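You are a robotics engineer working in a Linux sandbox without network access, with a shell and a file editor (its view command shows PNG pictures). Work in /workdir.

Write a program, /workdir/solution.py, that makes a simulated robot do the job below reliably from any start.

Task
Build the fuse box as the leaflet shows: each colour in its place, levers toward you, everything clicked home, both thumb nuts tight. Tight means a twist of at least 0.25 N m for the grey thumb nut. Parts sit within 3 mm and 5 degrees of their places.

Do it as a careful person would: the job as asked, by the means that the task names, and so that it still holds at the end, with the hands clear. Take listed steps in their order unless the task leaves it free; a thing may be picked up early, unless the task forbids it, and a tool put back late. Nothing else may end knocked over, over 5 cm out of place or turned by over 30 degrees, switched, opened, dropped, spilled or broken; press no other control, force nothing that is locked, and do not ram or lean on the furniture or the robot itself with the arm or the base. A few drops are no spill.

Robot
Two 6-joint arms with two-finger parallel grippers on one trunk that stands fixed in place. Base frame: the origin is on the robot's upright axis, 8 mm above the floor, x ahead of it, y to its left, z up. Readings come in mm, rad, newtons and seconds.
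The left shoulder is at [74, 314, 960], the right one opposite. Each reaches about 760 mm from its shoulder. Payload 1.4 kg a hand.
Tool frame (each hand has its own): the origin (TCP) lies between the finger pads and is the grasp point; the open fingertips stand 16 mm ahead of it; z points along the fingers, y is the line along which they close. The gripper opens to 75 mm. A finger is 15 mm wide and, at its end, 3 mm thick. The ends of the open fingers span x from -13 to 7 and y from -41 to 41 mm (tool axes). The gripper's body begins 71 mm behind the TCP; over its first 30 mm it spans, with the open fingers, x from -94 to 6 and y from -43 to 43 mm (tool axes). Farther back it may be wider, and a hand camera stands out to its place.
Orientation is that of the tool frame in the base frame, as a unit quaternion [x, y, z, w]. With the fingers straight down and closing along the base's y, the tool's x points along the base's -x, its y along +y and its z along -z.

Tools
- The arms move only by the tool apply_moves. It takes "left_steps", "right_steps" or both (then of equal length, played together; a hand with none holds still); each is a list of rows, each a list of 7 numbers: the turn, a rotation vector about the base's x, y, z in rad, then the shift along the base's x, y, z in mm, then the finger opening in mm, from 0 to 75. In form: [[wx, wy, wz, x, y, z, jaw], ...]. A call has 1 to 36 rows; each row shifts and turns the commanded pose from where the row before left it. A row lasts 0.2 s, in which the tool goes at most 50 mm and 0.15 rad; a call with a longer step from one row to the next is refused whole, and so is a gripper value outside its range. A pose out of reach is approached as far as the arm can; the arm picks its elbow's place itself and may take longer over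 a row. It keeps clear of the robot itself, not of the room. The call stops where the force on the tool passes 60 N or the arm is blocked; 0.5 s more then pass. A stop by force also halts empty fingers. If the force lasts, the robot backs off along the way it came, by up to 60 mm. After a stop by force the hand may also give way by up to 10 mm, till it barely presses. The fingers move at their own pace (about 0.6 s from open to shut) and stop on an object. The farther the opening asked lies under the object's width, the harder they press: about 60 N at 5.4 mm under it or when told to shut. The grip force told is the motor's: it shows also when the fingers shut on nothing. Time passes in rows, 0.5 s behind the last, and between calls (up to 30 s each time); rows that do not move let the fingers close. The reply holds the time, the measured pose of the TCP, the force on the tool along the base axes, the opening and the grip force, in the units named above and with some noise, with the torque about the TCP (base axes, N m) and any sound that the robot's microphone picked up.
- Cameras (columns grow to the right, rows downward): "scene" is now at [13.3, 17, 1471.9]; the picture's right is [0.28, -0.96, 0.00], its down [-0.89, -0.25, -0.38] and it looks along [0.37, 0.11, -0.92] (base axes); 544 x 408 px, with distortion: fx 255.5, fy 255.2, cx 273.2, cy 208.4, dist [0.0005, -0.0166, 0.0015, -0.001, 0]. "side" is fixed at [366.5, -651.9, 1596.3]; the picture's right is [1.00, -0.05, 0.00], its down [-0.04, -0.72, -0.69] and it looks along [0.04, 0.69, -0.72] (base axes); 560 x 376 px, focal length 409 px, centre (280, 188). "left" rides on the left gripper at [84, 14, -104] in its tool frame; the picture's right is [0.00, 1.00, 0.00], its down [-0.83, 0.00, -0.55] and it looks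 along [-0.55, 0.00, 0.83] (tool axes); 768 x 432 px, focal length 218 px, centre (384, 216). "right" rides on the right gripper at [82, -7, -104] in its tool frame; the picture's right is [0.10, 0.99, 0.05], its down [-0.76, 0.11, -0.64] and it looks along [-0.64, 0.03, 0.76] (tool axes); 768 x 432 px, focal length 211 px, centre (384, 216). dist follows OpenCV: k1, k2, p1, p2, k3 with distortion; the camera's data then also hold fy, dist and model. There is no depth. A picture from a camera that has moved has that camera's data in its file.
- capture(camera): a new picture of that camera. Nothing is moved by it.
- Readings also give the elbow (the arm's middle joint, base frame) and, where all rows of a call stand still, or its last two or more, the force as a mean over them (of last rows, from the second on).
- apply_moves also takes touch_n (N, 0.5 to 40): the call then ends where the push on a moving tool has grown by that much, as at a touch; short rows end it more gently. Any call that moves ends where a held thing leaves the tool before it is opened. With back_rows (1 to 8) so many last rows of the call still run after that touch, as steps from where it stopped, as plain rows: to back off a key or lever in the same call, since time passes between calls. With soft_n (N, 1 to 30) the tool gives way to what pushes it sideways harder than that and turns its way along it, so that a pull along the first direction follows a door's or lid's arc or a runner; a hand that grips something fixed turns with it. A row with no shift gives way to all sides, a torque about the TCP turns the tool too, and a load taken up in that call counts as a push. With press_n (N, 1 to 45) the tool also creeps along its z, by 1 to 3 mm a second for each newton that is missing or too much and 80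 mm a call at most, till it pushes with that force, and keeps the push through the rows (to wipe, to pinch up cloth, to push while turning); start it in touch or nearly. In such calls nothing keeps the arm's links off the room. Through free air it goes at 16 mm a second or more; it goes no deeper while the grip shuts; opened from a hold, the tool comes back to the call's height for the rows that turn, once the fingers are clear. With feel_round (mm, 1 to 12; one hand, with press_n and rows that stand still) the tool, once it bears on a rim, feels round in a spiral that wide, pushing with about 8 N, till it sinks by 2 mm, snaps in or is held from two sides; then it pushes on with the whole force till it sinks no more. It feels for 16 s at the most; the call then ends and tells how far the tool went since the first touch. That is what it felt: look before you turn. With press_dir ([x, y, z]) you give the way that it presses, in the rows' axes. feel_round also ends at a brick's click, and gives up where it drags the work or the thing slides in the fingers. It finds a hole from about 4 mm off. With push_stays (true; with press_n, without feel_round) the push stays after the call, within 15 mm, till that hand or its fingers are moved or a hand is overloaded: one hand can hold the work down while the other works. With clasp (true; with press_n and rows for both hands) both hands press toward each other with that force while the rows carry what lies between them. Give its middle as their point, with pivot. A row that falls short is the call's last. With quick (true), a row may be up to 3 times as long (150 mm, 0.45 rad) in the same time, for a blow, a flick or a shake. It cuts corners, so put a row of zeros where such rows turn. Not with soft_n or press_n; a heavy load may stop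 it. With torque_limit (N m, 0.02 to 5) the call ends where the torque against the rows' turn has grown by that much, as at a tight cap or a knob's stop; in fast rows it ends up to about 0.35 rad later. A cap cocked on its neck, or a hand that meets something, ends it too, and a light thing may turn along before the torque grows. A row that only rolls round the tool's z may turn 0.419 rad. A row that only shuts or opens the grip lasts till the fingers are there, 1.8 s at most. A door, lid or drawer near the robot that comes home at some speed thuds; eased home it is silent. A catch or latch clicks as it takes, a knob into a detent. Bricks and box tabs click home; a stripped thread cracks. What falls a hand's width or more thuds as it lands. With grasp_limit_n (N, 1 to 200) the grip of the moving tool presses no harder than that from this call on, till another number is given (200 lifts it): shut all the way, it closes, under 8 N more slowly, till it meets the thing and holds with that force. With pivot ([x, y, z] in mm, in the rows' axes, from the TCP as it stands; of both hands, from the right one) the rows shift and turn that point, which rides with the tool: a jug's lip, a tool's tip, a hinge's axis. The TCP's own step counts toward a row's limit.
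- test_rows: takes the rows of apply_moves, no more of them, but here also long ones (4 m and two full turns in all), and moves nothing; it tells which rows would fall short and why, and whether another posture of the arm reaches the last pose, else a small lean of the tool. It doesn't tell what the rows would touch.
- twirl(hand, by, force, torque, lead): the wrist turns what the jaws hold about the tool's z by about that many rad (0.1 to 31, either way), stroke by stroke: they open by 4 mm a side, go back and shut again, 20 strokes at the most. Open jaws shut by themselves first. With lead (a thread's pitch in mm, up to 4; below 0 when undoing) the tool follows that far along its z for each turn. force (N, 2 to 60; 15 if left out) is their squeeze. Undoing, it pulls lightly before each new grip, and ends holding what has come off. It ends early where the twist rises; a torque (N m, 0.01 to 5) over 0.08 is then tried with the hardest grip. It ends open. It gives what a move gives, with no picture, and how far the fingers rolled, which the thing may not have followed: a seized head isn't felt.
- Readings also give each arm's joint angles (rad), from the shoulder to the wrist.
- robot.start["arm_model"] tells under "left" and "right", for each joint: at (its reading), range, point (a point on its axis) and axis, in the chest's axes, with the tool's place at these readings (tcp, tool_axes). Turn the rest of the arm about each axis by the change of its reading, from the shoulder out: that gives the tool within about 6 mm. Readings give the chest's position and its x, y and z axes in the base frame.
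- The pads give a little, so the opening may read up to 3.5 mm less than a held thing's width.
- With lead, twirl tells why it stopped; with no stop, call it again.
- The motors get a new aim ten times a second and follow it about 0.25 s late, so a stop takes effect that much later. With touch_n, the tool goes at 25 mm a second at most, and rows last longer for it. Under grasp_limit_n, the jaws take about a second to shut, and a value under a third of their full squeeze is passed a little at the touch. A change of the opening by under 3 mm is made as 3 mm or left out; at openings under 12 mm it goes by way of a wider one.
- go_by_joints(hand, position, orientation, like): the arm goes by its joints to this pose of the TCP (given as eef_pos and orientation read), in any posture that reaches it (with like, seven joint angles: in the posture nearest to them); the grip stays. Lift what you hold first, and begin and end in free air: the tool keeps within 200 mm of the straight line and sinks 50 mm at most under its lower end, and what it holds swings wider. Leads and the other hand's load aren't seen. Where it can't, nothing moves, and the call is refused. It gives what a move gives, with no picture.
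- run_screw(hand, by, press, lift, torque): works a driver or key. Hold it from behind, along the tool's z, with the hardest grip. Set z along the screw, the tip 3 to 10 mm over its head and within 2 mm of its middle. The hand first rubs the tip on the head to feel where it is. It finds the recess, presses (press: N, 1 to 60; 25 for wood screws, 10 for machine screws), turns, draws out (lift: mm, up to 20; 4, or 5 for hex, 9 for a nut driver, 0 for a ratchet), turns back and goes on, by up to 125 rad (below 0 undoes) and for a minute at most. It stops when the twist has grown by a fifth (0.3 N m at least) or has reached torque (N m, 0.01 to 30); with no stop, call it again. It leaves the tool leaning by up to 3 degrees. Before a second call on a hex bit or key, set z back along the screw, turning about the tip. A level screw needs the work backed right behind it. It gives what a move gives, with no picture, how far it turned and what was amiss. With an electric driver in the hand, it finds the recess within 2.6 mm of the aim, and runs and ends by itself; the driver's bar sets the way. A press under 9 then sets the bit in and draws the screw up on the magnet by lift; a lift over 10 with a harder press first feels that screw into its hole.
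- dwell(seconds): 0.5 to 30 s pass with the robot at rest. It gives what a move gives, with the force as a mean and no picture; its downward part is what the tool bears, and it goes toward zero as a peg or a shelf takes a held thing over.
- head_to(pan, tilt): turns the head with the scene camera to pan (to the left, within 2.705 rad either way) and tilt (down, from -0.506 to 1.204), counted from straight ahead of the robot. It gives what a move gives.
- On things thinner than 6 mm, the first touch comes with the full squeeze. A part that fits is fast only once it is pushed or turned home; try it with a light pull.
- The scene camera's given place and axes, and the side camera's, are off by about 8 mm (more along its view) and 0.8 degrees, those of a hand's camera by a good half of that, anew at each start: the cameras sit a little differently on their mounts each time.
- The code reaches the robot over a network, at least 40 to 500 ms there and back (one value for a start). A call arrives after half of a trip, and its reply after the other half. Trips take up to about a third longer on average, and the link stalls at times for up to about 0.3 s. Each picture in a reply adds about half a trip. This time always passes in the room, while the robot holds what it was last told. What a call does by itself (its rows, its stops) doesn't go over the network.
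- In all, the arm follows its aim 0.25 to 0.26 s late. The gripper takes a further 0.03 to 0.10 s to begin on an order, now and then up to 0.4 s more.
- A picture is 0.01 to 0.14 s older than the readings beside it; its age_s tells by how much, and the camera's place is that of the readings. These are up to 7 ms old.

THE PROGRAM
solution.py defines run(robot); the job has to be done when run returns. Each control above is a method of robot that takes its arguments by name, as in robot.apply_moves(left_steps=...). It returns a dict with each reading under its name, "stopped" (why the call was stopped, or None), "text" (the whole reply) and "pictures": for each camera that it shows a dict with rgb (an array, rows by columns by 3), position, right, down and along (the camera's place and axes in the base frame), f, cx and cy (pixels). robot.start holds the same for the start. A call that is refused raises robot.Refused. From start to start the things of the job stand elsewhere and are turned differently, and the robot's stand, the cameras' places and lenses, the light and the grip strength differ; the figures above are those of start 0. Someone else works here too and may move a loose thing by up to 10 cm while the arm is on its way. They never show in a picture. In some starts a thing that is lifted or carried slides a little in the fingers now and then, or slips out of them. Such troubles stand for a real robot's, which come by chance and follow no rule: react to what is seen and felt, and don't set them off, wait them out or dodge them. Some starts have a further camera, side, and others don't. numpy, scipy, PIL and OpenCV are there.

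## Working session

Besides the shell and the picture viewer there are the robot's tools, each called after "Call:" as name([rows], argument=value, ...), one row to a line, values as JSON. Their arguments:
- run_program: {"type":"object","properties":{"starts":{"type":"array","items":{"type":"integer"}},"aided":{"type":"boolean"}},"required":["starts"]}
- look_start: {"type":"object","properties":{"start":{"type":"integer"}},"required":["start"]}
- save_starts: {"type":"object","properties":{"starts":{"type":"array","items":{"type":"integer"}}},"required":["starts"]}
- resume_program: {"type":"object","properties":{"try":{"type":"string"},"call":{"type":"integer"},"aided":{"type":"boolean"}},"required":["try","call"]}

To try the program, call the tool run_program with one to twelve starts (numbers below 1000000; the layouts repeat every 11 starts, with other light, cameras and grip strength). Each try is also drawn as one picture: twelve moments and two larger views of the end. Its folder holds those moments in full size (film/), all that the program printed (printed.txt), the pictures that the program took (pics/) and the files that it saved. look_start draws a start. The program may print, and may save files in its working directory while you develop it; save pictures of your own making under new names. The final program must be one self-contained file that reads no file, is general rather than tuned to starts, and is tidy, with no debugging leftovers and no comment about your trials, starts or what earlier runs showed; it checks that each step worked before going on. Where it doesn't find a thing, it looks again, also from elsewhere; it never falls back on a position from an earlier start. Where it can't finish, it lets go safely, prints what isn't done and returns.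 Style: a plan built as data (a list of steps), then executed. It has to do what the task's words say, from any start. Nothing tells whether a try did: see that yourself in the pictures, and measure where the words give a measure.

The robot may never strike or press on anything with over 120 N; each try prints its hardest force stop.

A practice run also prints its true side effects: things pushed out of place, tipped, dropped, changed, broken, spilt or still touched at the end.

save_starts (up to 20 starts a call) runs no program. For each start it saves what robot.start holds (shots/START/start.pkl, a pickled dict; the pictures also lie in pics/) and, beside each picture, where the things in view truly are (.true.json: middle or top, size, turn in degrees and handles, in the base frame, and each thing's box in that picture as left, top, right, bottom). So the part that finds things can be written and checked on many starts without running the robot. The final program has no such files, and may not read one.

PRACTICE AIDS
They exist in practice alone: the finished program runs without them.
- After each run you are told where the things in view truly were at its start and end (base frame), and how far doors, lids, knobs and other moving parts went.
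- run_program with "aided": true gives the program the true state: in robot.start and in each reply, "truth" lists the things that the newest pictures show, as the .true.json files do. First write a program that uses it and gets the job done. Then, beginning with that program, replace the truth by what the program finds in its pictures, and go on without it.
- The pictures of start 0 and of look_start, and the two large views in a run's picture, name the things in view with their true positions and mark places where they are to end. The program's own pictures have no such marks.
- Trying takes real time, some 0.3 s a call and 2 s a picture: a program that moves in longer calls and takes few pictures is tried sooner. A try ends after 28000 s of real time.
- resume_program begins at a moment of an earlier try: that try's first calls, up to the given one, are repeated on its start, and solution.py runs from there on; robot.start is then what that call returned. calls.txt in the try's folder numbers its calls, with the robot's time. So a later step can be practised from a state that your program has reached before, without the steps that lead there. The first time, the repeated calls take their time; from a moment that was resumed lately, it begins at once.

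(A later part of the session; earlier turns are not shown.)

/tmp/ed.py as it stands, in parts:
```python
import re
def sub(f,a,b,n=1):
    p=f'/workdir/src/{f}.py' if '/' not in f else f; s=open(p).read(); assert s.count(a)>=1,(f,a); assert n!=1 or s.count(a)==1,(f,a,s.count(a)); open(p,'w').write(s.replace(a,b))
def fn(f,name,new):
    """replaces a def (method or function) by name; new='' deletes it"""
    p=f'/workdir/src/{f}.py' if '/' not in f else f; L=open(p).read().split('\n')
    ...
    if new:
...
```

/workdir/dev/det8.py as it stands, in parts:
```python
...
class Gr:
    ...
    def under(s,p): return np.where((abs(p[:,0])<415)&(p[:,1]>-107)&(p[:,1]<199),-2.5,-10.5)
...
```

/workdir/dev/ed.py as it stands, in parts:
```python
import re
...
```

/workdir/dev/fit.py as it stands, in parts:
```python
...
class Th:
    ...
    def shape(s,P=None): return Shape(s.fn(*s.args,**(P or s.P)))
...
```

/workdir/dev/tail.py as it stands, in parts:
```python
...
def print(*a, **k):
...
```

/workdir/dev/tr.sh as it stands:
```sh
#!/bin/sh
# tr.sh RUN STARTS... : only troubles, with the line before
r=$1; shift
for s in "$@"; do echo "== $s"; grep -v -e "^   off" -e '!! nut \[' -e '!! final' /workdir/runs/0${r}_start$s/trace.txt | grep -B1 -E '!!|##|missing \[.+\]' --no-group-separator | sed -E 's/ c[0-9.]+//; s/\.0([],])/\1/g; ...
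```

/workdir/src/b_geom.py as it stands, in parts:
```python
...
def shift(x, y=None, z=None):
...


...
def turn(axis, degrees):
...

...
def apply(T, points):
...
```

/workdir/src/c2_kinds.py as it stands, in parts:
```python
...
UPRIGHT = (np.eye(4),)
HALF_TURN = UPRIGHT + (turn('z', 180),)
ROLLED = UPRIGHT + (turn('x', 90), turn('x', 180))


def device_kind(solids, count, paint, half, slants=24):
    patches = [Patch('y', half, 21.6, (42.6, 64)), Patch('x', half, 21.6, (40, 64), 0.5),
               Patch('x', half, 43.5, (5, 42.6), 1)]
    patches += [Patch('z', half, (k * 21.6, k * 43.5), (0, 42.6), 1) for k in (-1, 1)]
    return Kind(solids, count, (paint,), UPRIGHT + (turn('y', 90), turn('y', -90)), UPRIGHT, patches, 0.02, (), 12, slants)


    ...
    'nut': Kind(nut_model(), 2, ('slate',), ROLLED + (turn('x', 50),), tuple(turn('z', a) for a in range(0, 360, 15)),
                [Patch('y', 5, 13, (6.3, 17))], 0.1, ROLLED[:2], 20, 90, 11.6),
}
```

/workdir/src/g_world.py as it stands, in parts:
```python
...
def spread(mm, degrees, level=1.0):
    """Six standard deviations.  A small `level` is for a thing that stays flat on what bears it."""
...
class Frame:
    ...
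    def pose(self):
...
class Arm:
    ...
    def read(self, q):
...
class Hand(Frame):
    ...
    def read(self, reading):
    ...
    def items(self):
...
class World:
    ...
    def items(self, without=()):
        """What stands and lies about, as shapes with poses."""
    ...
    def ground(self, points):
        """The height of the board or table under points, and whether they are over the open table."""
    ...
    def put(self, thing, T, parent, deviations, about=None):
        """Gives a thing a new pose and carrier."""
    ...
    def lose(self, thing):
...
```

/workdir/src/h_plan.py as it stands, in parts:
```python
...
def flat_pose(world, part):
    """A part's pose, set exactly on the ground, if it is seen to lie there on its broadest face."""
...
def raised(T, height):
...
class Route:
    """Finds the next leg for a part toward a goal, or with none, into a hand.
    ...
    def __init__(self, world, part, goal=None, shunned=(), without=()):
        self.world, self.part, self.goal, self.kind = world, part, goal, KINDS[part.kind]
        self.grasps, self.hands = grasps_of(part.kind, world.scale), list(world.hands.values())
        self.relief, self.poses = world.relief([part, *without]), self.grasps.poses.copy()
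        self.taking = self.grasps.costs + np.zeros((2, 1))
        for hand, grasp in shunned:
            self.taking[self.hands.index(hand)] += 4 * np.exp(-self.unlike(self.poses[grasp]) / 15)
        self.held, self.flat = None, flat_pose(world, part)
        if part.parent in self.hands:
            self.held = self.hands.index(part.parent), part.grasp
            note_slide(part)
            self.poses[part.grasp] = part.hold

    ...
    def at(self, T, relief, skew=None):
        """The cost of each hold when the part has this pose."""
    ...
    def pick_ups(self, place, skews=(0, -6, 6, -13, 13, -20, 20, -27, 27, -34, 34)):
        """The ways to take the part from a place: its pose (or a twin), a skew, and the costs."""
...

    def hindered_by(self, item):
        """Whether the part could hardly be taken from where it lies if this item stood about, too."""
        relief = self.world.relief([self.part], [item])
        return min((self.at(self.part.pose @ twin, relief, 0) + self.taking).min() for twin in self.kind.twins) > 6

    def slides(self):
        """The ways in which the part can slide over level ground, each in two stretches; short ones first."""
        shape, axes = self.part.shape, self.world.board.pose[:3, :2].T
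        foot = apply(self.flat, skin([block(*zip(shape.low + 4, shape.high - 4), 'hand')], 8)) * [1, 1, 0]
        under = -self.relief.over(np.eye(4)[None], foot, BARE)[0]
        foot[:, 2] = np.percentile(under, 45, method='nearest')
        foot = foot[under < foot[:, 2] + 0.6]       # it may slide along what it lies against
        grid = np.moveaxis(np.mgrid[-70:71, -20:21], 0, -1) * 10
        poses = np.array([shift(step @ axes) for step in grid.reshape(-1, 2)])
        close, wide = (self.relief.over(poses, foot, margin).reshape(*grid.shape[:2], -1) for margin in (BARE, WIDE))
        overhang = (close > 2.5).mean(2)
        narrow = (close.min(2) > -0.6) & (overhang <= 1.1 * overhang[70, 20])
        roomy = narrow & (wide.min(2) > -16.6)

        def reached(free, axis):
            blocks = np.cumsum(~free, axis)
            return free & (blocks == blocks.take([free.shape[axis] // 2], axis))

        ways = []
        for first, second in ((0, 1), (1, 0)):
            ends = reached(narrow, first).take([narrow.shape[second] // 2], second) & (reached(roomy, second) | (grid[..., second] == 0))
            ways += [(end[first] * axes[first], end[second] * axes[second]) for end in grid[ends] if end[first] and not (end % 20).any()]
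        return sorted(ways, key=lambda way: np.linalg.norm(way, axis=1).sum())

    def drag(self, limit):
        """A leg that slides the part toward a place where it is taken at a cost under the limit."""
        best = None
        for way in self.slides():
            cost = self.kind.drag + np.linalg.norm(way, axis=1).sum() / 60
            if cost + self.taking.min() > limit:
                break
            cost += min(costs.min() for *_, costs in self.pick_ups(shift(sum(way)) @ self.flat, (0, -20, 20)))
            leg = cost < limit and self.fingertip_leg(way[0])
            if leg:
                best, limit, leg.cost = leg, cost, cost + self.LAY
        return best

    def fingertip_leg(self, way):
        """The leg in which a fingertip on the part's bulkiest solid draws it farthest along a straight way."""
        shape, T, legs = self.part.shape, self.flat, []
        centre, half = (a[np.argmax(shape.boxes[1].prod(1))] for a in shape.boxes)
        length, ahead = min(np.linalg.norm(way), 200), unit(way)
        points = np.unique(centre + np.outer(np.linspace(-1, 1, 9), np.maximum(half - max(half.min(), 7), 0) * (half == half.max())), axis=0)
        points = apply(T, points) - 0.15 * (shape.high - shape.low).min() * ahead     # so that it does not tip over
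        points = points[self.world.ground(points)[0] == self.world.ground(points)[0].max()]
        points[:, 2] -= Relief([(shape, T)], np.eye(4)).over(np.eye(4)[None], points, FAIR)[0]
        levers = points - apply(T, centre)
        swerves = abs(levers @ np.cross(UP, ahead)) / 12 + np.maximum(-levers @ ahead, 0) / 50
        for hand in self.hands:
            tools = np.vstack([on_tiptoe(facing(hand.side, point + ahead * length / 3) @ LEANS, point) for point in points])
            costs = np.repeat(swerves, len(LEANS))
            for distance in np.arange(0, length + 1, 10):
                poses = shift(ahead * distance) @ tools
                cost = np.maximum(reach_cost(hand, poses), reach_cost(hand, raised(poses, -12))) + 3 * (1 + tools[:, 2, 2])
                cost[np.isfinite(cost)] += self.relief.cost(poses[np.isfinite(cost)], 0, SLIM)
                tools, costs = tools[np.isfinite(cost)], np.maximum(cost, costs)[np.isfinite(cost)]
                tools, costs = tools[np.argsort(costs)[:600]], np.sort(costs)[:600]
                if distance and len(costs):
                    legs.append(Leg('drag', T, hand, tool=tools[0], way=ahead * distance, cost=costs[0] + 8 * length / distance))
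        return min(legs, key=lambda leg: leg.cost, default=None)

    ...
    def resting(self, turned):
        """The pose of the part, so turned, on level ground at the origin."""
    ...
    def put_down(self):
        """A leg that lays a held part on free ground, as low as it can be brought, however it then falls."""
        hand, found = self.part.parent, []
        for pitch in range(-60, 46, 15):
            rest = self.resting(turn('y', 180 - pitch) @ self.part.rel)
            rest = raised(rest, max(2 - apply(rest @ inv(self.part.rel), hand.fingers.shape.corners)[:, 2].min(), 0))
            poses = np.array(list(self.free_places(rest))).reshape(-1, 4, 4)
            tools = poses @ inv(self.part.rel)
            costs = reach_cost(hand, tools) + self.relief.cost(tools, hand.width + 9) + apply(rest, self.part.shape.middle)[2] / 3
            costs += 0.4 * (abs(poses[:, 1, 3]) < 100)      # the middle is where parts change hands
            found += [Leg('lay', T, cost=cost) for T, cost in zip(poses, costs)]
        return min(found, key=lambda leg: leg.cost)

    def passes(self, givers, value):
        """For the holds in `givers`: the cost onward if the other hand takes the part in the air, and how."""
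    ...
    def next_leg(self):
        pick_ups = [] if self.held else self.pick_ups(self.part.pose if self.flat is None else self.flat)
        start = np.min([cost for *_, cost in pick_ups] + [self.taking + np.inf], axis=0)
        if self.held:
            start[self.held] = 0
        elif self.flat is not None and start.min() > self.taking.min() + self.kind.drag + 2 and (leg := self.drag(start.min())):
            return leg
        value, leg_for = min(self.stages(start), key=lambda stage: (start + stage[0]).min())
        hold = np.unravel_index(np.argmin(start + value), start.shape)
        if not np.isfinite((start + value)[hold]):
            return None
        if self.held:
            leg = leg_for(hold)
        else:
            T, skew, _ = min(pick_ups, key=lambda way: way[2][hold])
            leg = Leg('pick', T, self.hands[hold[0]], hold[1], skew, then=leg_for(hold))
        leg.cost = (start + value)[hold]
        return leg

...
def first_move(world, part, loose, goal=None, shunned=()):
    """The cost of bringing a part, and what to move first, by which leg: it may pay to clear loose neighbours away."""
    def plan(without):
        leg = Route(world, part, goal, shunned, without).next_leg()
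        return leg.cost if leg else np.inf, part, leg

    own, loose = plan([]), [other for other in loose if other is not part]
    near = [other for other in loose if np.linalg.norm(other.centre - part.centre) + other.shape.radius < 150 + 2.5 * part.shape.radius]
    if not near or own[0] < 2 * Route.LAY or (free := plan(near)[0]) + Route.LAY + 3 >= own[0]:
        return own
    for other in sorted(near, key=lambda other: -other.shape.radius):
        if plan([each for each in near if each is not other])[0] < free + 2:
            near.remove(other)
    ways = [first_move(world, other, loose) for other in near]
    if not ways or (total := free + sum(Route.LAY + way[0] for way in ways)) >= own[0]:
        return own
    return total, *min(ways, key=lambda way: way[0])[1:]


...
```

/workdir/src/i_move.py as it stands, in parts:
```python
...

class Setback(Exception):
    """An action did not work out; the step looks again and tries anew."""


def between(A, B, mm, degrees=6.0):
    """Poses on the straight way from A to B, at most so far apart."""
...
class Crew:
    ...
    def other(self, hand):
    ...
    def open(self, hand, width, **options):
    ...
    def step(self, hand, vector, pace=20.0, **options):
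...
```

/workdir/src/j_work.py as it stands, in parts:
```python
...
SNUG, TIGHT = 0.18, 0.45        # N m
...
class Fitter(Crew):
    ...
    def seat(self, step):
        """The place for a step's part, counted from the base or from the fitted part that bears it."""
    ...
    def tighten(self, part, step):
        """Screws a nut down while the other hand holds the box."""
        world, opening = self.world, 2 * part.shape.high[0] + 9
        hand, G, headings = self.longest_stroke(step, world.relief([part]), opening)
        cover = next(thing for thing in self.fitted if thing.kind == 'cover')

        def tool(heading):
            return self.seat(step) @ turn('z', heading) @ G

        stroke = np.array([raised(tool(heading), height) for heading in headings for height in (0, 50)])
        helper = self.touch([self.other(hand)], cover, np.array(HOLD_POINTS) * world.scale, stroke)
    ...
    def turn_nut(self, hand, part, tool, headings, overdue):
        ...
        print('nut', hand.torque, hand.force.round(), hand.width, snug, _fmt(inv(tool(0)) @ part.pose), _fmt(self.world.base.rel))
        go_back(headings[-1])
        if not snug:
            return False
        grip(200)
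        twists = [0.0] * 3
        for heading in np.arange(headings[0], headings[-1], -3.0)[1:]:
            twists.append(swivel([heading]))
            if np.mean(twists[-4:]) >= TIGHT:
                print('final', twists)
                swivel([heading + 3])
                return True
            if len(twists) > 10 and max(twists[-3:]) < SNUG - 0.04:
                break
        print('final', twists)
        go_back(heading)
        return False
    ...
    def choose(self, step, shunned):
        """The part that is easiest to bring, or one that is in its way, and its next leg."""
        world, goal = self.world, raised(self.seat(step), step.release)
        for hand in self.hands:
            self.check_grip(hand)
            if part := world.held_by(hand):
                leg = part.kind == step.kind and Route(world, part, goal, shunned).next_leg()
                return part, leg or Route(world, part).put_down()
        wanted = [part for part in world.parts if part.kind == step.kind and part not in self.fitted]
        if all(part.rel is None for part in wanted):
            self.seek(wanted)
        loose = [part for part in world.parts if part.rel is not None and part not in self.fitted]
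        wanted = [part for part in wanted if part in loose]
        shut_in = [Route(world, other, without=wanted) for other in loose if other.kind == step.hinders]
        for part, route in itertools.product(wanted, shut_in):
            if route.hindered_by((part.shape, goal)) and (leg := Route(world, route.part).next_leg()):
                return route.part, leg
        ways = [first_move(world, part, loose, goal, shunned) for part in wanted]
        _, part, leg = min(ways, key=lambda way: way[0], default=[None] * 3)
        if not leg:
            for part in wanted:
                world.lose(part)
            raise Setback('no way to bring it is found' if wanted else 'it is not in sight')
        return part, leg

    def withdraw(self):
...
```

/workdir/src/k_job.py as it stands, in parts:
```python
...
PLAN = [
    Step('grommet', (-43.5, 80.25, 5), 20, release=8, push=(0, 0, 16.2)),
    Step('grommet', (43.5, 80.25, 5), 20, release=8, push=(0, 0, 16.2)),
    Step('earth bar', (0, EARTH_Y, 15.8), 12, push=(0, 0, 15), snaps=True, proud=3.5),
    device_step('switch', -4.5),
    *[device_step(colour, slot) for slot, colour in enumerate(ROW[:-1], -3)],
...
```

View /workdir/v/a.png

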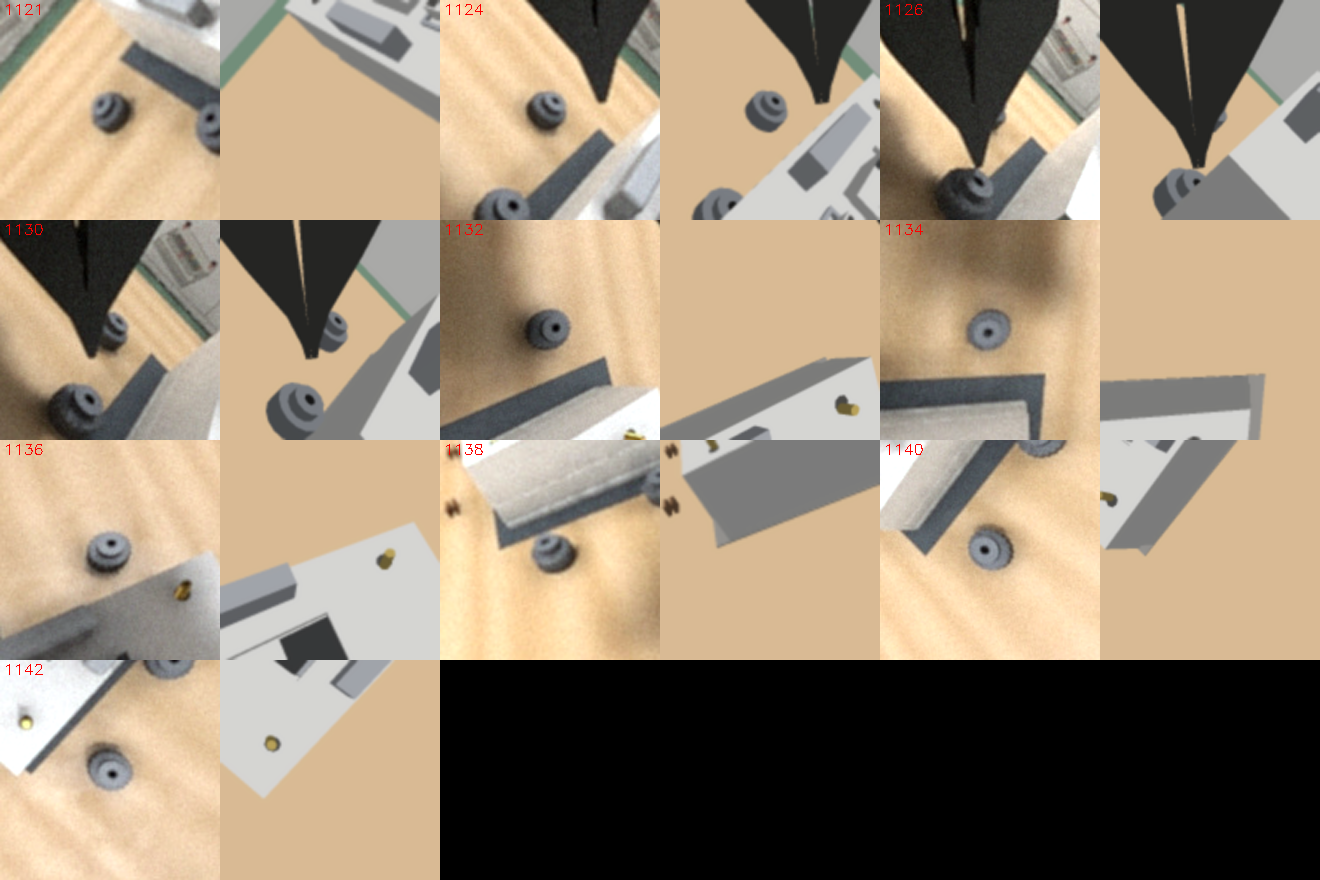

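```bash
cd /workdir && cat > /tmp/e.py <<'EOF'
exec(open('dev/ed.py').read())
sub('c2_kinds',"0.1, ROLLED[:2], 20, 90, 11.6)","0.1, TIPPED, 20, 90, 11.6)")
sub('c2_kinds',"ROLLED = UPRIGHT + (turn('x', 90), turn('x', 180))\n","ROLLED = UPRIGHT + (turn('x', 90), turn('x', 180))\nTIPPED = UPRIGHT + (turn('y', 90), turn('y', -90))\n")
sub('c2_kinds',"(paint,), UPRIGHT + (turn('y', 90), turn('y', -90)), UPRIGHT,","(paint,), TIPPED, UPRIGHT,")
sub('h_plan','''        self.held, self.flat = None, flat_pose(world, part)
''','''        flat = flat_pose(world, part)
        self.held, self.flat, self.place = None, flat is not None, part.pose if flat is None else flat
''')
sub('h_plan','''    def hindered_by(self, item):
        """Whether the part could hardly be taken from where it lies if this item stood about, too."""
        relief = self.world.relief([self.part], [item])
        return min((self.at(self.part.pose @ twin, relief, 0) + self.taking).min() for twin in self.kind.twins) > 6
''','''    def cost_beside(self, other, T):
        """The cost of taking the part from where it lies once another part stands at T."""
        relief = self.world.relief([self.part, other], [(other.shape, T)])
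        return min((self.at(self.place @ twin, relief, 0) + self.taking).min() for twin in self.kind.twins)
''')
sub('h_plan',"foot = apply(self.flat, skin","foot = apply(self.place, skin")
sub('h_plan',"foot[:, 2] = np.percentile(under, 45, method='nearest')","foot[:, 2] = max(self.world.ground(self.part.centre)[0], under.min())")
sub('h_plan',"cost = self.kind.drag + np.linalg.norm(way, axis=1).sum() / 60","cost = self.kind.drag * (1 + np.linalg.norm(way, axis=1).sum() / 180)")
sub('h_plan',"shift(sum(way)) @ self.flat","shift(sum(way)) @ self.place")
sub('h_plan',"shape, T, legs = self.part.shape, self.flat, []","shape, T, legs = self.part.shape, self.place, []")
sub('h_plan','''        points = apply(T, points) - 0.15 * (shape.high - shape.low).min() * ahead     # so that it does not tip over
''','''        height = np.ptp(apply(T, shape.corners)[:, 2])
        points = apply(T, points) - np.clip(0.75 * height - 6, 0.8, 7) * ahead     # so that it does not tip over
''')
sub('h_plan','''self.pick_ups(self.part.pose if self.flat is None else self.flat)''','''self.pick_ups(self.place)''')
sub('h_plan','''        elif self.flat is not None and start.min() > self.taking.min() + self.kind.drag + 2 and (leg := self.drag(start.min())):
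''','''        elif start.min() > self.taking.min() + self.kind.drag + (2 if self.flat else 20) and (leg := self.drag(start.min())):
''')
sub('h_plan','''        return min(found, key=lambda leg: leg.cost)

    def passes''','''        if not found:
            raise Setback(f'there is no room to lay the {self.part.kind} down')
        return min(found, key=lambda leg: leg.cost)

    def passes''')
sub('h_plan','''    own, loose = plan([]), [other for other in loose if other is not part]
    near = [other for other in loose if np.linalg.norm(other.centre - part.centre) + other.shape.radius < 150 + 2.5 * part.shape.radius]
''','''    own, loose = plan([]), [other for other in loose if other is not part]
    extent = 2.5 * part.shape.radius + (150 if own[0] < 2 * Route.PASS else 330)
    near = [other for other in loose if np.linalg.norm(other.centre - part.centre) + other.shape.radius < extent]
''')
sub('j_work','''        shut_in = [Route(world, other, without=wanted) for other in loose if other.kind == step.hinders]
        for part, route in itertools.product(wanted, shut_in):
            if route.hindered_by((part.shape, goal)) and (leg := Route(world, route.part).next_leg()):
                return route.part, leg
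''','''        for part, other in itertools.product(wanted, loose):
            if other.kind == step.hinders and (later := Route(world, other).cost_beside(part, goal)) > 6:
                now, first, leg = first_move(world, other, loose)
                if now + 2 < later:
                    return first, leg
''')
sub('i_move','''class Setback(Exception):
    """An action did not work out; the step looks again and tries anew."""


''','')
EOF
python3 /tmp/e.py; cat src/a_head.py; cat >> src/a_head.py <<'EOF'


class Setback(Exception):
    """An action did not work out; the step looks again and tries anew."""
EOF
cat > /tmp/faces.py <<'EOF'
import sys
F=ck(28,55,41); W=F.world
faces={'up':np.eye(4),'x90':turn('x',90),'x-90':turn('x',-90),'x180':turn('x',180),'y90':turn('y',90),'y-90':turn('y',-90),'x50':turn('x',50)}
for p in W.parts:
    if p.rel is not None: W.lose(p)
kind=KIND
p=[p for p in W.parts if p.kind==kind][0]; step=[s for s in PLAN if s.kind==kind][-1]
for name,R in faces.items():
    if name=='x50' and kind!='nut' or name[0]=='y' and kind in('strip','earth bar','blue busbar','nut') or kind=='cover' and name!='up': continue
    o=[]; t=time.time()
    for spot,hd in (([-280,40,0],0),([-280,40,0],80),([280,40,0],200)):
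        P=apply(W.board.pose,spot); P[2]=W.ground(P)[0]; W.put(p,np.eye(4),W.board,spread(1,1))
        W.put(p,shift(P)@turn('z',hd)@pose(W.board.pose[:3,:3])@Route(W,p).resting(R),W.board,spread(1,1))
        leg=Route(W,p,raised(F.seat(step),step.release)).next_leg(); o.append(leg and f'{leg.action} {leg.cost:.0f} {leg.then and leg.then.action}')
    print(kind,name,o,'%.0fs'%(time.time()-t),flush=True)
EOF
nproc; for k in nut grommet strip "earth bar" "blue busbar" red switch cover; do ./q "KIND='$k'; exec(open('/tmp/faces.py').read())" > "/tmp/f_$k.txt" 2>&1 & done; wait; cat /tmp/f_*.txt
```

```text
"""Builds the fuse box shown on the leaflet with a two-armed robot.

Every thing is known as a solid model.  Models are drawn as a camera would see them and fitted
to the edges in its pictures, which gives the things' poses and corrects the arms' own readings.
The job is a list of steps (PLAN).  For each step a route of grasps is searched that brings the
part from where it lies to its place; the route is carried out by sight and touch, and checked.

Lengths are in mm.  A pose is a 4 x 4 matrix in the robot's base frame.
"""
import itertools
import re
from contextlib import contextmanager, nullcontext, suppress
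from dataclasses import dataclass
from functools import cache, cached_property

import cv2
import numpy as np
from scipy.ndimage import gaussian_filter
from scipy.spatial.distance import cdist
from scipy.spatial.transform import Rotation

2
blue busbar up ['pick 1 fit', 'pick 1 fit', 'pick 5 fit'] 4s
blue busbar x90 ['pick 31 lay', 'pick 31 lay', 'drag 15 None'] 34s
blue busbar x-90 ['pick 31 lay', 'pick 32 lay', 'drag 15 None'] 13s
blue busbar x180 [None, None, 'pick 21 pass'] 2s
cover up ['pick 5 fit', 'pick 4 fit', 'pick 16 lay'] 2s
earth bar up ['pick 1 fit', 'pick 1 fit', 'pick 14 lay'] 4s
earth bar x90 ['pick 19 pass', 'pick 20 pass', 'drag 11 None'] 23s
earth bar x-90 ['pick 19 pass', 'pick 20 pass', 'drag 11 None'] 16s
earth bar x180 ['pick 20 pass', 'pick 20 pass', 'pick 26 pass'] 4s
grommet up ['pick 2 fit', 'pick 2 fit', 'pick 11 lay'] 4s
grommet x90 ['pick 14 lay', 'pick 22 lay', 'pick 15 lay'] 6s
grommet x-90 ['pick 14 lay', 'pick 22 lay', 'pick 15 lay'] 6s
grommet x180 ['pick 2 fit', 'pick 2 fit', 'pick 11 lay'] 3s
grommet y90 ['pick 11 lay', 'pick 12 lay', 'pick 13 lay'] 6s
grommet y-90 ['pick 11 lay', 'pick 12 lay', 'pick 13 lay'] 6s
nut up ['pick 3 fit', 'pick 3 fit', 'pick 4 fit'] 7s
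nut x90 ['pick 4 fit', 'pick 4 fit', 'pick 12 lay'] 8s
nut x-90 ['pick 12 lay', 'pick 4 fit', 'pick 4 fit'] 7s
nut x180 ['pick 14 lay', 'pick 14 lay', 'pick 14 lay'] 11s
nut x50 ['pick 3 fit', 'pick 3 fit', 'pick 5 fit'] 5s
red up ['pick 1 fit', 'pick 1 fit', 'pick 9 lay'] 5s
red x90 ['pick 10 lay', 'pick 10 lay', 'pick 20 lay'] 8s
red x-90 ['pick 18 lay', 'pick 5 fit', 'pick 10 lay'] 6s
red x180 ['pick 21 pass', 'pick 21 pass', 'pick 20 pass'] 9s
red y90 ['pick 5 fit', 'pick 11 lay', 'pick 18 lay'] 5s
red y-90 ['pick 10 lay', 'pick 9 lay', 'pick 17 lay'] 6s
strip up ['pick 1 fit', 'pick 1 fit', 'pick 11 lay'] 5s
strip x90 ['pick 20 pass', 'pick 19 pass', 'pick 26 lay'] 11s
strip x-90 ['pick 19 pass', 'pick 19 pass', 'pick 24 pass'] 11s
strip x180 ['pick 21 pass', 'pick 20 pass', 'pick 28 pass'] 10s
switch up ['pick 1 fit', 'pick 1 fit', 'pick 9 lay'] 7s
switch x90 ['pick 9 lay', 'pick 10 lay', 'pick 19 lay'] 14s
switch x-90 ['pick 19 lay', 'pick 4 fit', 'pick 9 lay'] 12s
switch x180 ['pick 23 pass', 'pick 22 pass', 'pick 19 pass'] 8s
switch y90 ['pick 4 fit', 'pick 10 lay', 'pick 4 fit'] 2s
switch y-90 ['pick 9 lay', 'pick 6 fit', 'pick 18 lay'] 4s
```

```bash
cd /workdir && cat > /tmp/e.py <<'EOF'
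exec(open('dev/ed.py').read())
sub('j_work','''        ways = [first_move(world, part, loose, goal, shunned) for part in wanted]
        _, part, leg = min(ways, key=lambda way: way[0], default=[None] * 3)
        if not leg:
            for part in wanted:
                world.lose(part)
            raise Setback('no way to bring it is found' if wanted else 'it is not in sight')
        return part, leg
''','''        for target in (goal, None):     # if no route is seen, it may help to lay the part down anew
            ways = [first_move(world, part, loose, target, shunned) for part in wanted]
            if any(leg for *_, leg in ways):
                return min(ways, key=lambda way: way[0])[1:]
        for part in wanted:
            world.lose(part)
        raise Setback('no way to bring it is found' if wanted else 'it is not in sight')
''')
EOF
python3 /tmp/e.py; grep -l -i crack runs/*/calls.txt runs/*/printed.txt; tail -42 runs/028_start56/trace.txt | cut -c1-150 | sed 's/  */ /g'; ./q "
L=loadlog(28,56); calls(L,1405,1452)
" | cut -c1-150 | sed 's/, /,/g'
```

```text
[1204] !! nut [-0.06 0.11 0.03] [4. 1. 1.] 25.8 False [-1.4,-0.5,15.9] [22.0,-176.6,-3.1] [-1.2,2.6,0.0] [-0.2,-0.0,0.4]
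[1209] !! nut [-0.04 0.22 0.05] [8. 1. 1.] 26.0 False [-1.5,-0.5,16.5] [22.1,-176.8,-3.8] [-1.5,2.6,0.0] [-0.2,-0.0,0.4]
[1214] !! nut [-0.1 0.16 0.06] [ 7. 1. -0.] 26.0 False [-1.5,-0.6,17.1] [22.6,-177.6,-4.2] [-1.6,2.9,0.0] [-0.2,-0.0,0.5]
[1219] !! nut [ 0. -0.1 0.04] [ 2. -0. 0.] 25.5 False [-1.5,-0.7,17.8] [22.7,-178.1,-4.1] [-1.8,3.1,0.0] [-0.2,-0.0,0.5]
[1224] !! nut [ 0.03 -0.22 0. ] [4. 0. 0.] 25.8 False [-1.4,-0.7,18.2] [22.8,-178.1,-4.0] [-1.9,3.2,0.0] [-0.2,-0.0,0.4]
[1229] !! nut [ 0.04 -0.29 0.04] [ 3. 0. -0.] 26.0 False [-1.4,-0.7,18.7] [-22.8,178.4,3.7] [-2.2,3.4,0.0] [-0.2,-0.0,0.5]
[1234] !! nut [-0.19 0.21 0.06] [7. 1. 0.] 26.0 False [-1.4,-0.7,19.1] [-22.7,178.2,3.3] [-2.3,3.4,0.0] [-0.2,-0.0,0.5]
[1239] !! nut [-0.05 0.25 0.02] [ 6. 0. -0.] 25.5 False [-1.4,-0.7,19.7] [-22.7,177.8,3.3] [-2.4,3.6,0.0] [-0.3,-0.0,0.6]
[1244] !! nut [ 0. -0.22 0.01] [5. 1. 0.] 26.0 False [-1.4,-0.6,20.1] [-22.9,177.5,3.2] [-2.7,3.7,0.0] [-0.3,-0.0,0.6]
[1249] !! nut [0.03 0.01 0.03] [4. 0. 1.] 26.0 False [-1.4,-0.6,20.6] [-22.9,176.9,3.2] [-2.8,3.8,0.0] [-0.3,-0.0,0.6]
[1254] !! nut [-0.03 -0.08 0.02] [ 3. 0. -1.] 25.8 False [-1.4,-0.6,21.0] [-22.9,176.7,2.8] [-3.0,3.8,-0.0] [-0.3,-0.0,0.6]
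[1259] !! nut [-0.08 0.16 0.05] [7. 0. 2.] 25.5 False [-1.5,-0.5,21.4] [-23.0,176.4,3.0] [-3.1,4.1,-0.0] [-0.3,-0.0,0.7]
[1264] !! nut [0. 0.08 0.03] [6. 0. 0.] 25.8 False [-1.5,-0.4,22.0] [-23.1,176.2,2.9] [-3.2,4.2,-0.0] [-0.3,-0.1,0.8]
[1269] !! nut [-0.01 0.23 0.43] [-1. 1. -1.] 26.0 True [-1.6,-0.3,22.3] [-23.1,176.1,2.8] [-3.5,4.2,-0.0] [-0.3,-0.1,0.9]
[1279] !! final [0.0, 0.0, 0.0, np.float64(0.36), np.float64(0.48), np.float64(0.45), np.float64(0.45), np.float64(0.4), np.float64(0.59)]
[1284] nut pick c3.3 l at[0,0,12] yy z[0.3,0.0,-0.9] sk0 lean20
[1299] nut fit c0.0
 off [0.5,0.4,5.8] [-2.5,1.1,2.0] sup 0.57 base [-3.7,4.3,-0.1] [-0.3,-0.0,0.6]
[1330] !! nut [0.15 0.28 0.01] [ 0. -1. 1.] 25.8 False [1.5,-0.1,14.0] [-79.7,-130.4,18.0] [-4.1,4.6,-0.1] [-0.3,-0.0,0.6]
[1335] !! nut [0.13 0.18 0.03] [-8. -1. -0.] 25.8 False [1.6,0.0,14.2] [-79.7,-130.7,17.9] [-4.0,4.4,-0.1] [-0.3,-0.0,0.6]
[1340] !! nut [ 0.06 -0.02 0.02] [-7. -1. 0.] 25.8 False [1.9,0.1,14.5] [-80.2,-130.7,17.7] [-4.0,4.5,-0.1] [-0.3,-0.0,0.6]
[1345] !! nut [ 0.08 -0.04 0. ] [-7. -1. 0.] 25.5 False [2.1,0.2,14.9] [-80.4,-130.8,17.6] [-4.0,4.4,-0.1] [-0.3,-0.0,0.5]
[1350] !! nut [0.08 0.15 0.03] [-6. -1. -0.] 25.5 False [2.4,0.3,15.3] [-80.4,-130.9,17.5] [-4.1,4.4,-0.1] [-0.3,-0.0,0.6]
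[1355] !! nut [-0.03 -0.11 0.02] [-7. -1. -0.] 25.5 False [2.7,0.3,15.7] [-80.7,-131.1,17.0] [-4.1,4.4,-0.1] [-0.3,-0.0,0.5]
[1360] !! nut [0.01 0.17 0.04] [-6. -0. -0.] 25.5 False [3.0,0.3,16.1] [-81.0,-131.0,16.8] [-4.1,4.4,-0.1] [-0.3,0.0,0.5]
[1366] !! nut [ 0.01 -0.02 -0.03] [-6. -0. -0.] 25.5 False [3.2,0.4,16.5] [-81.0,-131.3,16.7] [-4.1,4.5,-0.1] [-0.3,0.0,0.5]
[1371] !! nut [-0.04 -0.04 0.03] [-5. -1. -0.] 25.5 False [3.5,0.4,16.9] [-81.1,-131.2,16.5] [-4.1,4.5,-0.1] [-0.3,0.0,0.5]
[1376] !! nut [-0.02 -0.05 0. ] [-7. -1. 0.] 25.5 False [3.8,0.3,17.4] [-81.3,-131.3,15.5] [-4.1,4.5,-0.1] [-0.3,0.0,0.5]
[1381] !! nut [-0.06 -0.34 -0.04] [-8. -0. 0.] 25.5 False [4.1,0.3,17.8] [-81.5,-131.4,14.8] [-4.2,4.5,-0.1] [-0.3,0.0,0.6]
[1387] !! nut [0.01 0.05 0. ] [-8. -1. -0.] 25.5 False [4.4,0.3,18.2] [-81.4,-131.2,14.6] [-4.1,4.3,-0.0] [-0.3,0.0,0.6]
[1392] !! nut [-0.09 -0.23 0.03] [-8. -0. 0.] 25.5 False [4.7,0.3,18.6] [-81.1,-131.1,15.6] [-4.1,4.3,-0.0] [-0.3,0.0,0.6]
[1397] !! nut [-0.08 -0.07 -0.03] [-7. -1. -0.] 25.5 False [4.9,0.3,18.9] [-80.9,-130.9,15.7] [-4.1,4.4,-0.0] [-0.3,0.0,0.6]
[1403] !! nut [ 0.06 0.19 -0.02] [-4. -1. -0.] 25.5 False [5.1,0.4,19.2] [-80.7,-131.0,15.8] [-4.1,4.3,-0.0] [-0.3,0.0,0.6]
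[1408] !! nut [0.13 0.02 0.23] [-6. 2. 0.] 25.5 True [5.2,0.4,19.6] [-80.6,-131.1,16.1] [-4.1,4.4,-0.0] [-0.3,0.1,0.6]
[1413] !! nut: the fingers miss the nut
[1421] !! nut: stopped in row 16 (left hand): the held thing left the tool
[1429] !! nut [0.06 0.28 0.17] [-7. 1. 1.] 26.0 False [5.0,0.4,19.7] [-80.1,-131.4,17.6] [-3.5,4.7,0.1] [-0.3,0.0,0.5]
[1433] !! nut: the left arm fell short
[1435] !! nut: the left arm fell short
[1443] !! nut [0.15 0.04 0.25] [-7. 1. 1.] 26.0 True [5.1,0.5,19.8] [-80.3,-131.6,17.4] [-3.5,5.0,0.1] [-0.3,0.0,0.7]
[1451] !! final [0.0, 0.0, 0.0, np.float64(0.35), np.float64(0.5), np.float64(0.55), np.float64(0.82)]
## calls 1457 cpu 309
1405 cap l  base 0.38
1406 l 2 [0.0,0.0,0.0] {'grasp_limit_n': 18} -> [534.4,133.7,830.5] F [3,-1,0] w 25.5 
1407 l 23 [2.3,9.6,-2.0]  -> [534.4,147.3,828.3] F [-6,2,0] w 25.5 
1408 l 2 [0.0,0.0,0.0]  -> [535.3,147.4,829.0] F [-5,1,-1] w 35.4 
1409 l 22 [-2.1,-10.7,2.0]  -> [505.8,131.1,832.4] F [-11,-3,6] w 35.6 
1410 cap l  base 0.36
1411 l 2 [0.0,0.0,0.0] {'grasp_limit_n': 200} -> [514.1,133.0,831.0] F [-9,0,4] w 0.0 
1412 l 2 [0.0,0.0,0.0]  -> [508.8,136.4,831.7] F [-10,0,6] w 13.8 
1413 l 5 [2.8,4.0,23.4]  -> [534.5,135.6,852.8] F [5,-3,0] w 36.1 
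1414 cap l  base 0.33
1415 l 2 [1.7,-0.7,-3.1]  -> [536.9,135.5,851.3] F [-4,1,-1] w 36.1 
1416 l 4 [-1.5,-0.7,-20.0]  -> [536.8,135.0,832.3] F [0,0,2] w 36.1 
1417 cap l  base 0.37
1418 l 2 [0.0,0.0,0.0] {'grasp_limit_n': 18} -> [537.1,135.2,831.3] F [0,0,0] w 25.5 
1419 l 23 [1.3,6.1,-2.5]  -> [550.1,122.8,836.3] F [-1,0,0] w 0.0 stopped in row 16 (left hand): the held thing left the tool; the commanded pos
1420 l 2 [0.0,0.0,0.0]  -> [549.2,124.3,835.2] F [2,-1,0] w 36.1 
1421 l 23 [-13.5,11.1,18.9]  -> [533.8,136.7,854.3] F [0,0,2] w 36.1 
1422 cap l  base 0.33
1423 l 2 [-0.0,-4.1,-4.7]  -> [533.8,132.8,849.4] F [1,0,1] w 36.1 
1424 l 4 [-1.4,0.9,-19.4]  -> [532.4,134.0,830.1] F [1,0,1] w 36.1 
1425 cap l  base 0.40
1426 l 2 [1.9,-0.8,1.0]  -> [534.7,132.7,831.2] F [-4,2,0] w 36.1 
1427 l 2 [0.0,0.0,0.0] {'grasp_limit_n': 18} -> [535.1,133.3,829.9] F [1,0,0] w 25.5 
1428 l 23 [1.2,9.1,-2.4]  -> [535.5,144.5,828.2] F [-7,1,1] w 26.0 
1429 l 2 [0.0,0.0,0.0]  -> [535.6,144.9,828.5] F [0,0,0] w 35.9 
1430 l 22 [-1.9,-8.5,2.2]  -> [503.3,133.6,831.9] F [-14,-1,7] w 35.9 
1431 l 3 [0.0,0.0,0.0]  -> [503.4,133.2,831.9] F [-11,-2,8] w 36.1 
1432 l 2 [0.0,0.0,0.0]  -> [503.4,133.2,831.9] F [-11,-2,8] w 36.1 
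1433 l 7 [33.9,2.4,30.9]  -> [566.6,135.8,861.0] F [-6,3,-1] w 35.9 
1434 l 3 [0.0,0.0,0.0]  -> [566.6,135.8,861.0] F [-5,2,-1] w 35.9 
1435 l 6 [-31.9,-2.9,-5.9]  -> [535.5,134.0,853.4] F [3,-2,0] w 35.9 
1436 cap l  base 0.38
1437 l 2 [-0.8,-1.9,-3.4]  -> [535.6,132.4,852.1] F [-4,2,0] w 35.9 
1438 l 2 [-0.4,-0.3,-1.8]  -> [535.0,132.0,850.2] F [1,0,1] w 35.9 
1439 l 4 [0.9,0.7,-18.5]  -> [535.8,132.6,831.5] F [3,-1,0] w 35.9 
1440 cap l  base 0.39
1441 l 2 [0.0,0.0,0.0] {'grasp_limit_n': 18} -> [535.6,133.1,831.4] F [3,-1,0] w 25.5 
1442 l 23 [2.1,9.1,-2.1]  -> [536.6,142.7,829.2] F [-7,1,1] w 26.0 
1443 l 2 [0.0,0.0,0.0]  -> [536.5,142.9,829.5] F [0,0,0] w 35.9 
1444 l 22 [-1.6,-8.8,2.1]  -> [535.9,132.1,831.6] F [0,-1,0] w 35.9 
1445 cap l  base 0.36
1446 l 2 [0.0,0.0,0.0] {'grasp_limit_n': 200} -> [535.4,132.7,831.5] F [1,0,1] w 25.1 
1447 l 3 [-0.9,-0.7,-0.7]  -> [535.1,132.5,831.0] F [7,-4,3] w 25.1 
1448 l 3 [-0.2,0.1,-0.1]  -> [535.0,132.7,831.2] F [8,-5,2] w 25.1 
1449 l 3 [-0.2,0.1,-0.1]  -> [535.2,133.5,831.0] F [9,-5,2] w 25.1 
1450 l 3 [-0.2,0.1,-0.1]  -> [535.0,133.2,831.1] F [9,-6,2] w 25.1 
1451 l 3 [0.2,-0.1,0.1]  -> [535.0,132.5,830.6] F [-2,3,1] w 25.1 
1452 l 2 [0.0,0.0,0.0]  -> [535.1,131.5,831.5] F [0,0,0] w 36.1 
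```

```bash
cd /workdir && grep -n "STUD_X\|STRIP_Y" src/c_models.py | head -3; grep -n "def cover_model" -A12 src/c_models.py; ./q "
L=loadlog(28,56)
for e in L:
    if e['n'] in (1404,1407,1409,1411,1412,1419,1428,1430,1444): r=e['r']; print(e['n'],np.round(r['left_joint angles'],2).tolist(),np.round(r['left_ft_torque'],2).tolist(),r['right_eef_pos'],np.round(r['right_wrist_force']).tolist())
e=cap(L,1410); B=inv(e['things'][1][1])
for n in (1405,1410): print(fmt(B@cap(L,n)['hands']['left'][0]@shift(PAD_MIDDLE)))
show(L,[1405,1410],win=(184,0,584,260),s=1.6)
"
```

```text
20:STUD_X, STUD_Y, STUD_TOP = 108.3, 55.85, 78.3
21:EARTH_Y, STRIP_Y = -61.0, -45.2
53:                   drum(k * STUD_X, STUD_Y, 6.7, (5, 62.3), 'white'),
109:def cover_model():
110-    solids, skirt, top, rim = [], (0, 40), (40, 42.9), (42.9, 45.3)
111-    for k in (-1, 1):
112-        solids += [block(123.7, (k * 22.2, k * 81.9), top, 'white'), block((k * 96.5, k * 123.7), 22.2, top, 'white'),
113-                   block(123.7, (k * 79, k * 81.9), skirt, 'white'), block((k * 121, k * 123.7), 79, skirt, 'white'),
114-                   block((k * 108.8, k * 119.4), (-37.4, 13.3), (42.9, 57.4), 'grey'),
115-                   block(98.4, (STRIP_Y + k * 8.45, STRIP_Y + k * 10.3), rim, 'grey'),
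116-                   block((k * 96.3, k * 98.4), (STRIP_Y - 8.45, STRIP_Y + 8.45), rim, 'grey'),
117-                   drum(k * STUD_X, STUD_Y, 4, (42.9, 42.96), 'ink', 8)]
118-    return solids
119-
120-
121-def fingers_model(opening, levels):
1404 [0.43, 0.99, 0.0, 0.95, 1.12, 2.1, 1.36] [-0.01, -0.02, -0.05] [250.1, -523.1, 969.7] [1.0, -1.0, 0.0]
1407 [0.24, 1.0, 0.0, 0.93, 1.15, 1.1, -1.37] [0.13, 0.02, 0.23] [250.1, -523.1, 969.7] [1.0, 0.0, -1.0]
1409 [0.45, 0.99, 0.0, 0.96, 1.21, 2.06, 1.28] [0.32, 0.13, -0.61] [250.1, -523.1, 969.7] [0.0, -0.0, -1.0]
1411 [0.44, 1.0, 0.0, 0.94, 1.21, 2.08, 1.35] [-0.06, -0.06, 0.03] [250.1, -523.0, 969.7] [0.0, -0.0, 0.0]
1412 [0.44, 1.0, 0.0, 0.94, 1.24, 2.08, 1.4] [-0.26, -0.69, 0.41] [250.1, -523.0, 969.7] [1.0, 0.0, -1.0]
1419 [0.28, 0.78, 0.0, 1.38, 0.52, 1.21, -0.62] [-0.03, -0.03, -0.01] [250.4, -522.9, 969.6] [-0.0, -0.0, 1.0]
1428 [0.24, 1.0, 0.0, 0.95, 1.13, 1.1, -1.36] [0.06, 0.28, 0.17] [250.3, -522.9, 969.6] [1.0, -2.0, -0.0]
1430 [0.44, 0.98, 0.0, 0.96, 1.22, 2.05, 1.27] [0.3, 0.07, -0.73] [250.3, -522.9, 969.6] [1.0, -0.0, 0.0]
1444 [0.44, 1.0, 0.0, 0.94, 1.12, 2.11, 1.37] [-0.05, 0.02, 0.0] [250.3, -522.9, 969.6] [0.0, -0.0, 1.0]
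[111.4, 56.9, 80.5] [-151.0, 63.7, 40.2]
[110.9, 26.2, 81.3] [-152.7, 76.1, 39.5]
```

View /workdir/v/a.png

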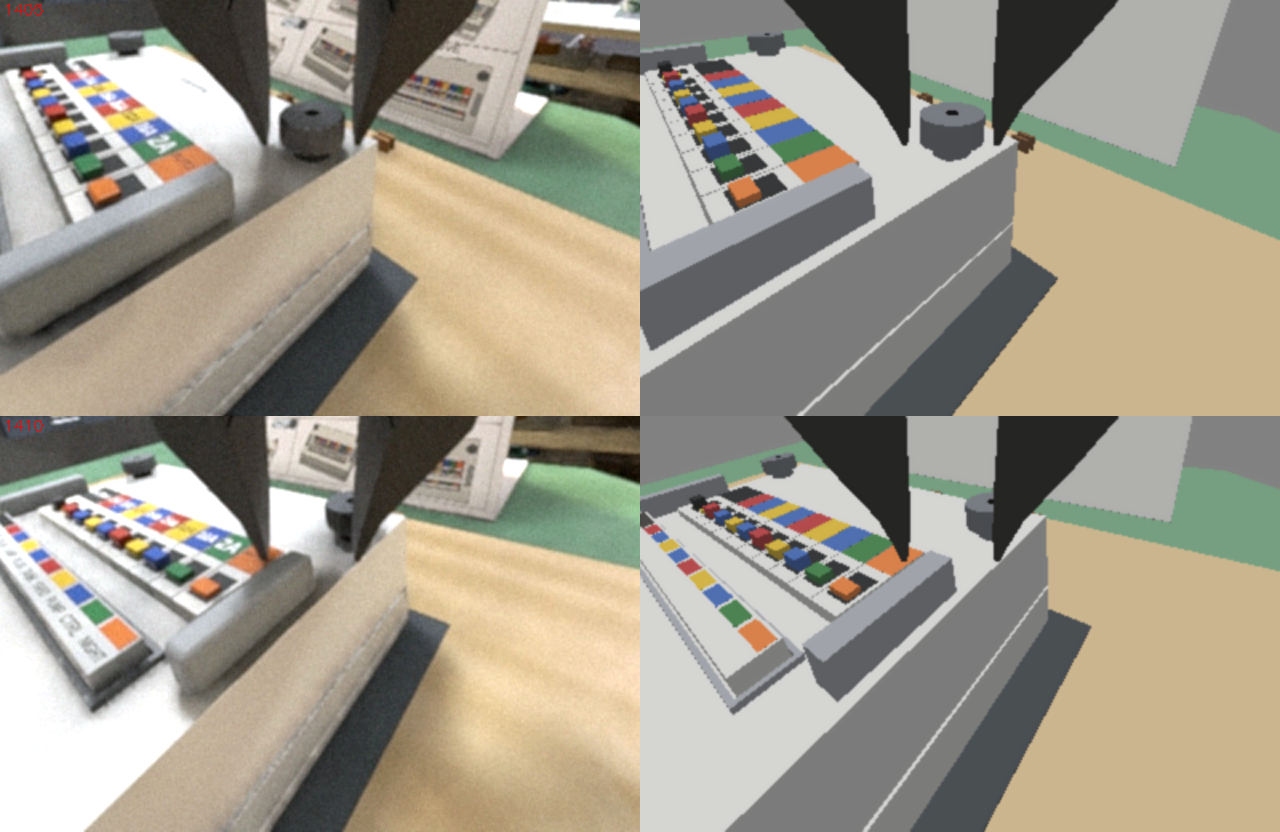

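```bash
cd /workdir && cat > /tmp/e.py <<'EOF'
exec(open('dev/ed.py').read())
sub('j_work',"world, opening = self.world, 2 * part.shape.high[0] + 9","world, opening = self.world, 2 * part.shape.high[0] + 19")
sub('j_work',"if np.mean(twists[-4:]) >= TIGHT:","if np.mean(twists[-4:]) >= TIGHT or min(twists[-2:]) >= 1.1 * TIGHT:")
EOF
python3 /tmp/e.py; N=30 W=120 dev/tr.sh 28 55 56 59 60 65; ./q "
L=loadlog(28,55); calls(L,1084,1099)
" | cut -c1-150 | sed 's/, /,/g'
```

```text
== 55
[762] brown busbar pick l at[47,0,10] yy z[-0.3,0,-1] sk0 lean15
[764] !! brown busbar is not where it was
[772] brown busbar drag l from[-5,130,-0] by[-20,0,0] at[2,3,4] lean16
[783] !! brown busbar is not as it seemed
[1007] cover fit
[1039] !! cover has slid in the fingers
[1093] strip pick l at[0,0,9] yy z[0,0,-1] sk0 lean0
[1096] !! left arm fell short
[1289] nut fit
## calls 1423 cpu 246
== 56
[172] switch pick l at[-16,0,59] yy z[0.8,0,0.6] sk0 lean38
[176] !! switch is not as it seemed
[758] brown busbar pick r at[48,0,12] yy z[-0.7,0,-0.7] sk34 lean43
[760] !! brown busbar is not where it was
[787] brown busbar drag l from[-162,218,-9] by[-200,0,0] at[14,5,4] lean30
[797] !! brown busbar is not where it was
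[816] brown busbar drag l from[-538,229,-8] by[0,-200,0] at[18,5,4] lean57
[827] !! brown busbar is not where it was
[835] brown busbar drag l from[-533,212,-7] by[0,-180,0] at[17,5,4] lean49
[844] !! brown busbar is not where it was
[928] blue busbar pick l at[0,0,7] yy z[0,0,-1] sk27 lean7
[940] !! fingers shut to 10.8 mm, not 5.8 mm
[1061] strip pick l at[0,0,10] yy z[-0.3,0,-1] sk0 lean15
[1063] !! strip is not where it was
[1299] nut fit
[1413] !! fingers miss the nut
[1421] !! stopped in row 16 (left hand): the held thing left the tool
[1433] !! left arm fell short
[1435] !! left arm fell short
## calls 1457 cpu 309
== 59
[807] orange lay [350,-220]
[809] !! orange has slid in the fingers
[809] orange lay [296,191]
[811] !! orange has slid in the fingers
[926] blue busbar pick l at[-46,0,12] yy z[0.7,0,-0.7] sk27 lean45
[940] !! fingers do not get round the blue busbar
[966] blue busbar pick l at[0,0,12] yy z[-0.7,0,-0.7] sk0 lean46
[968] !! blue busbar is not where it was
[1369] nut fit
## calls 1581 cpu 222
== 60
[1040] nut drag l from[-187,183,5] by[-140,0,0] at[2,4,18] lean38
[1051] !! nut is not where it was
[1051] cover pick l at[109,-28,53] yx z[0,0.9,-0.5] sk0 lean60
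[1062] !! fingers do not get round the cover
[1339] nut pick l at[0,0,16] yy z[0.7,0,-0.7] sk0 lean52
[1351] !! fingers shut to 0.0 mm, not 24.9 mm
[1397] nut fit
## calls 1520 cpu 343
== 65
[1164] nut fit
## calls 1356 cpu 205
1084 r 5 [-0.0,-0.0,-4.0]  -> [296.0,-21.6,752.3] F [1,1,3] w 14.4 
1085 r 4 [-0.0,-0.0,-2.1]  -> [295.5,-23.6,751.9] F [0,0,4] w 14.4 
1086 r 3 [-0.0,-0.0,-1.7]  -> [295.3,-23.9,751.4] F [-1,-1,6] w 14.4 
1087 r 3 [0.0,0.0,3.3]  -> [295.0,-23.5,751.8] F [-1,-2,1] w 14.4 
1088 r 2 [0.0,0.0,0.0]  -> [296.3,-23.2,751.9] F [-2,-3,1] w 23.4 
1089 r 3 [0.0,0.0,10.0]  -> [296.8,-22.6,760.0] F [0,1,-2] w 23.4 
1090 r 2 [0.0,0.0,9.0]  -> [296.7,-22.6,769.0] F [1,0,-2] w 23.4 
1091 cap r  base 0.38
1092 r 2 [0.0,0.0,0.0]  -> [296.8,-22.2,769.3] F [2,2,-1] w 0.0 
1093 r 21 [-69.0,-480.3,203.1]  -> [227.4,-503.3,972.9] F [-1,0,-2] w 0.0 
1094 l 33 [65.3,-500.3,-208.2]  -> [331.5,46.6,973.5] F [0,0,0] w 24.3 
1095 l 3 [0.0,0.0,0.0]  -> [331.6,46.7,973.5] F [-2,2,-1] w 24.3 
1096 l 26 [-35.7,-43.9,-210.8]  -> [295.4,3.5,763.0] F [1,-1,0] w 24.3 
1097 cap l  base 0.42
1098 l 2 [0.6,-0.6,-5.1]  -> [296.0,2.9,758.8] F [-2,0,2] w 24.3 
1099 cap l  base 0.38
```

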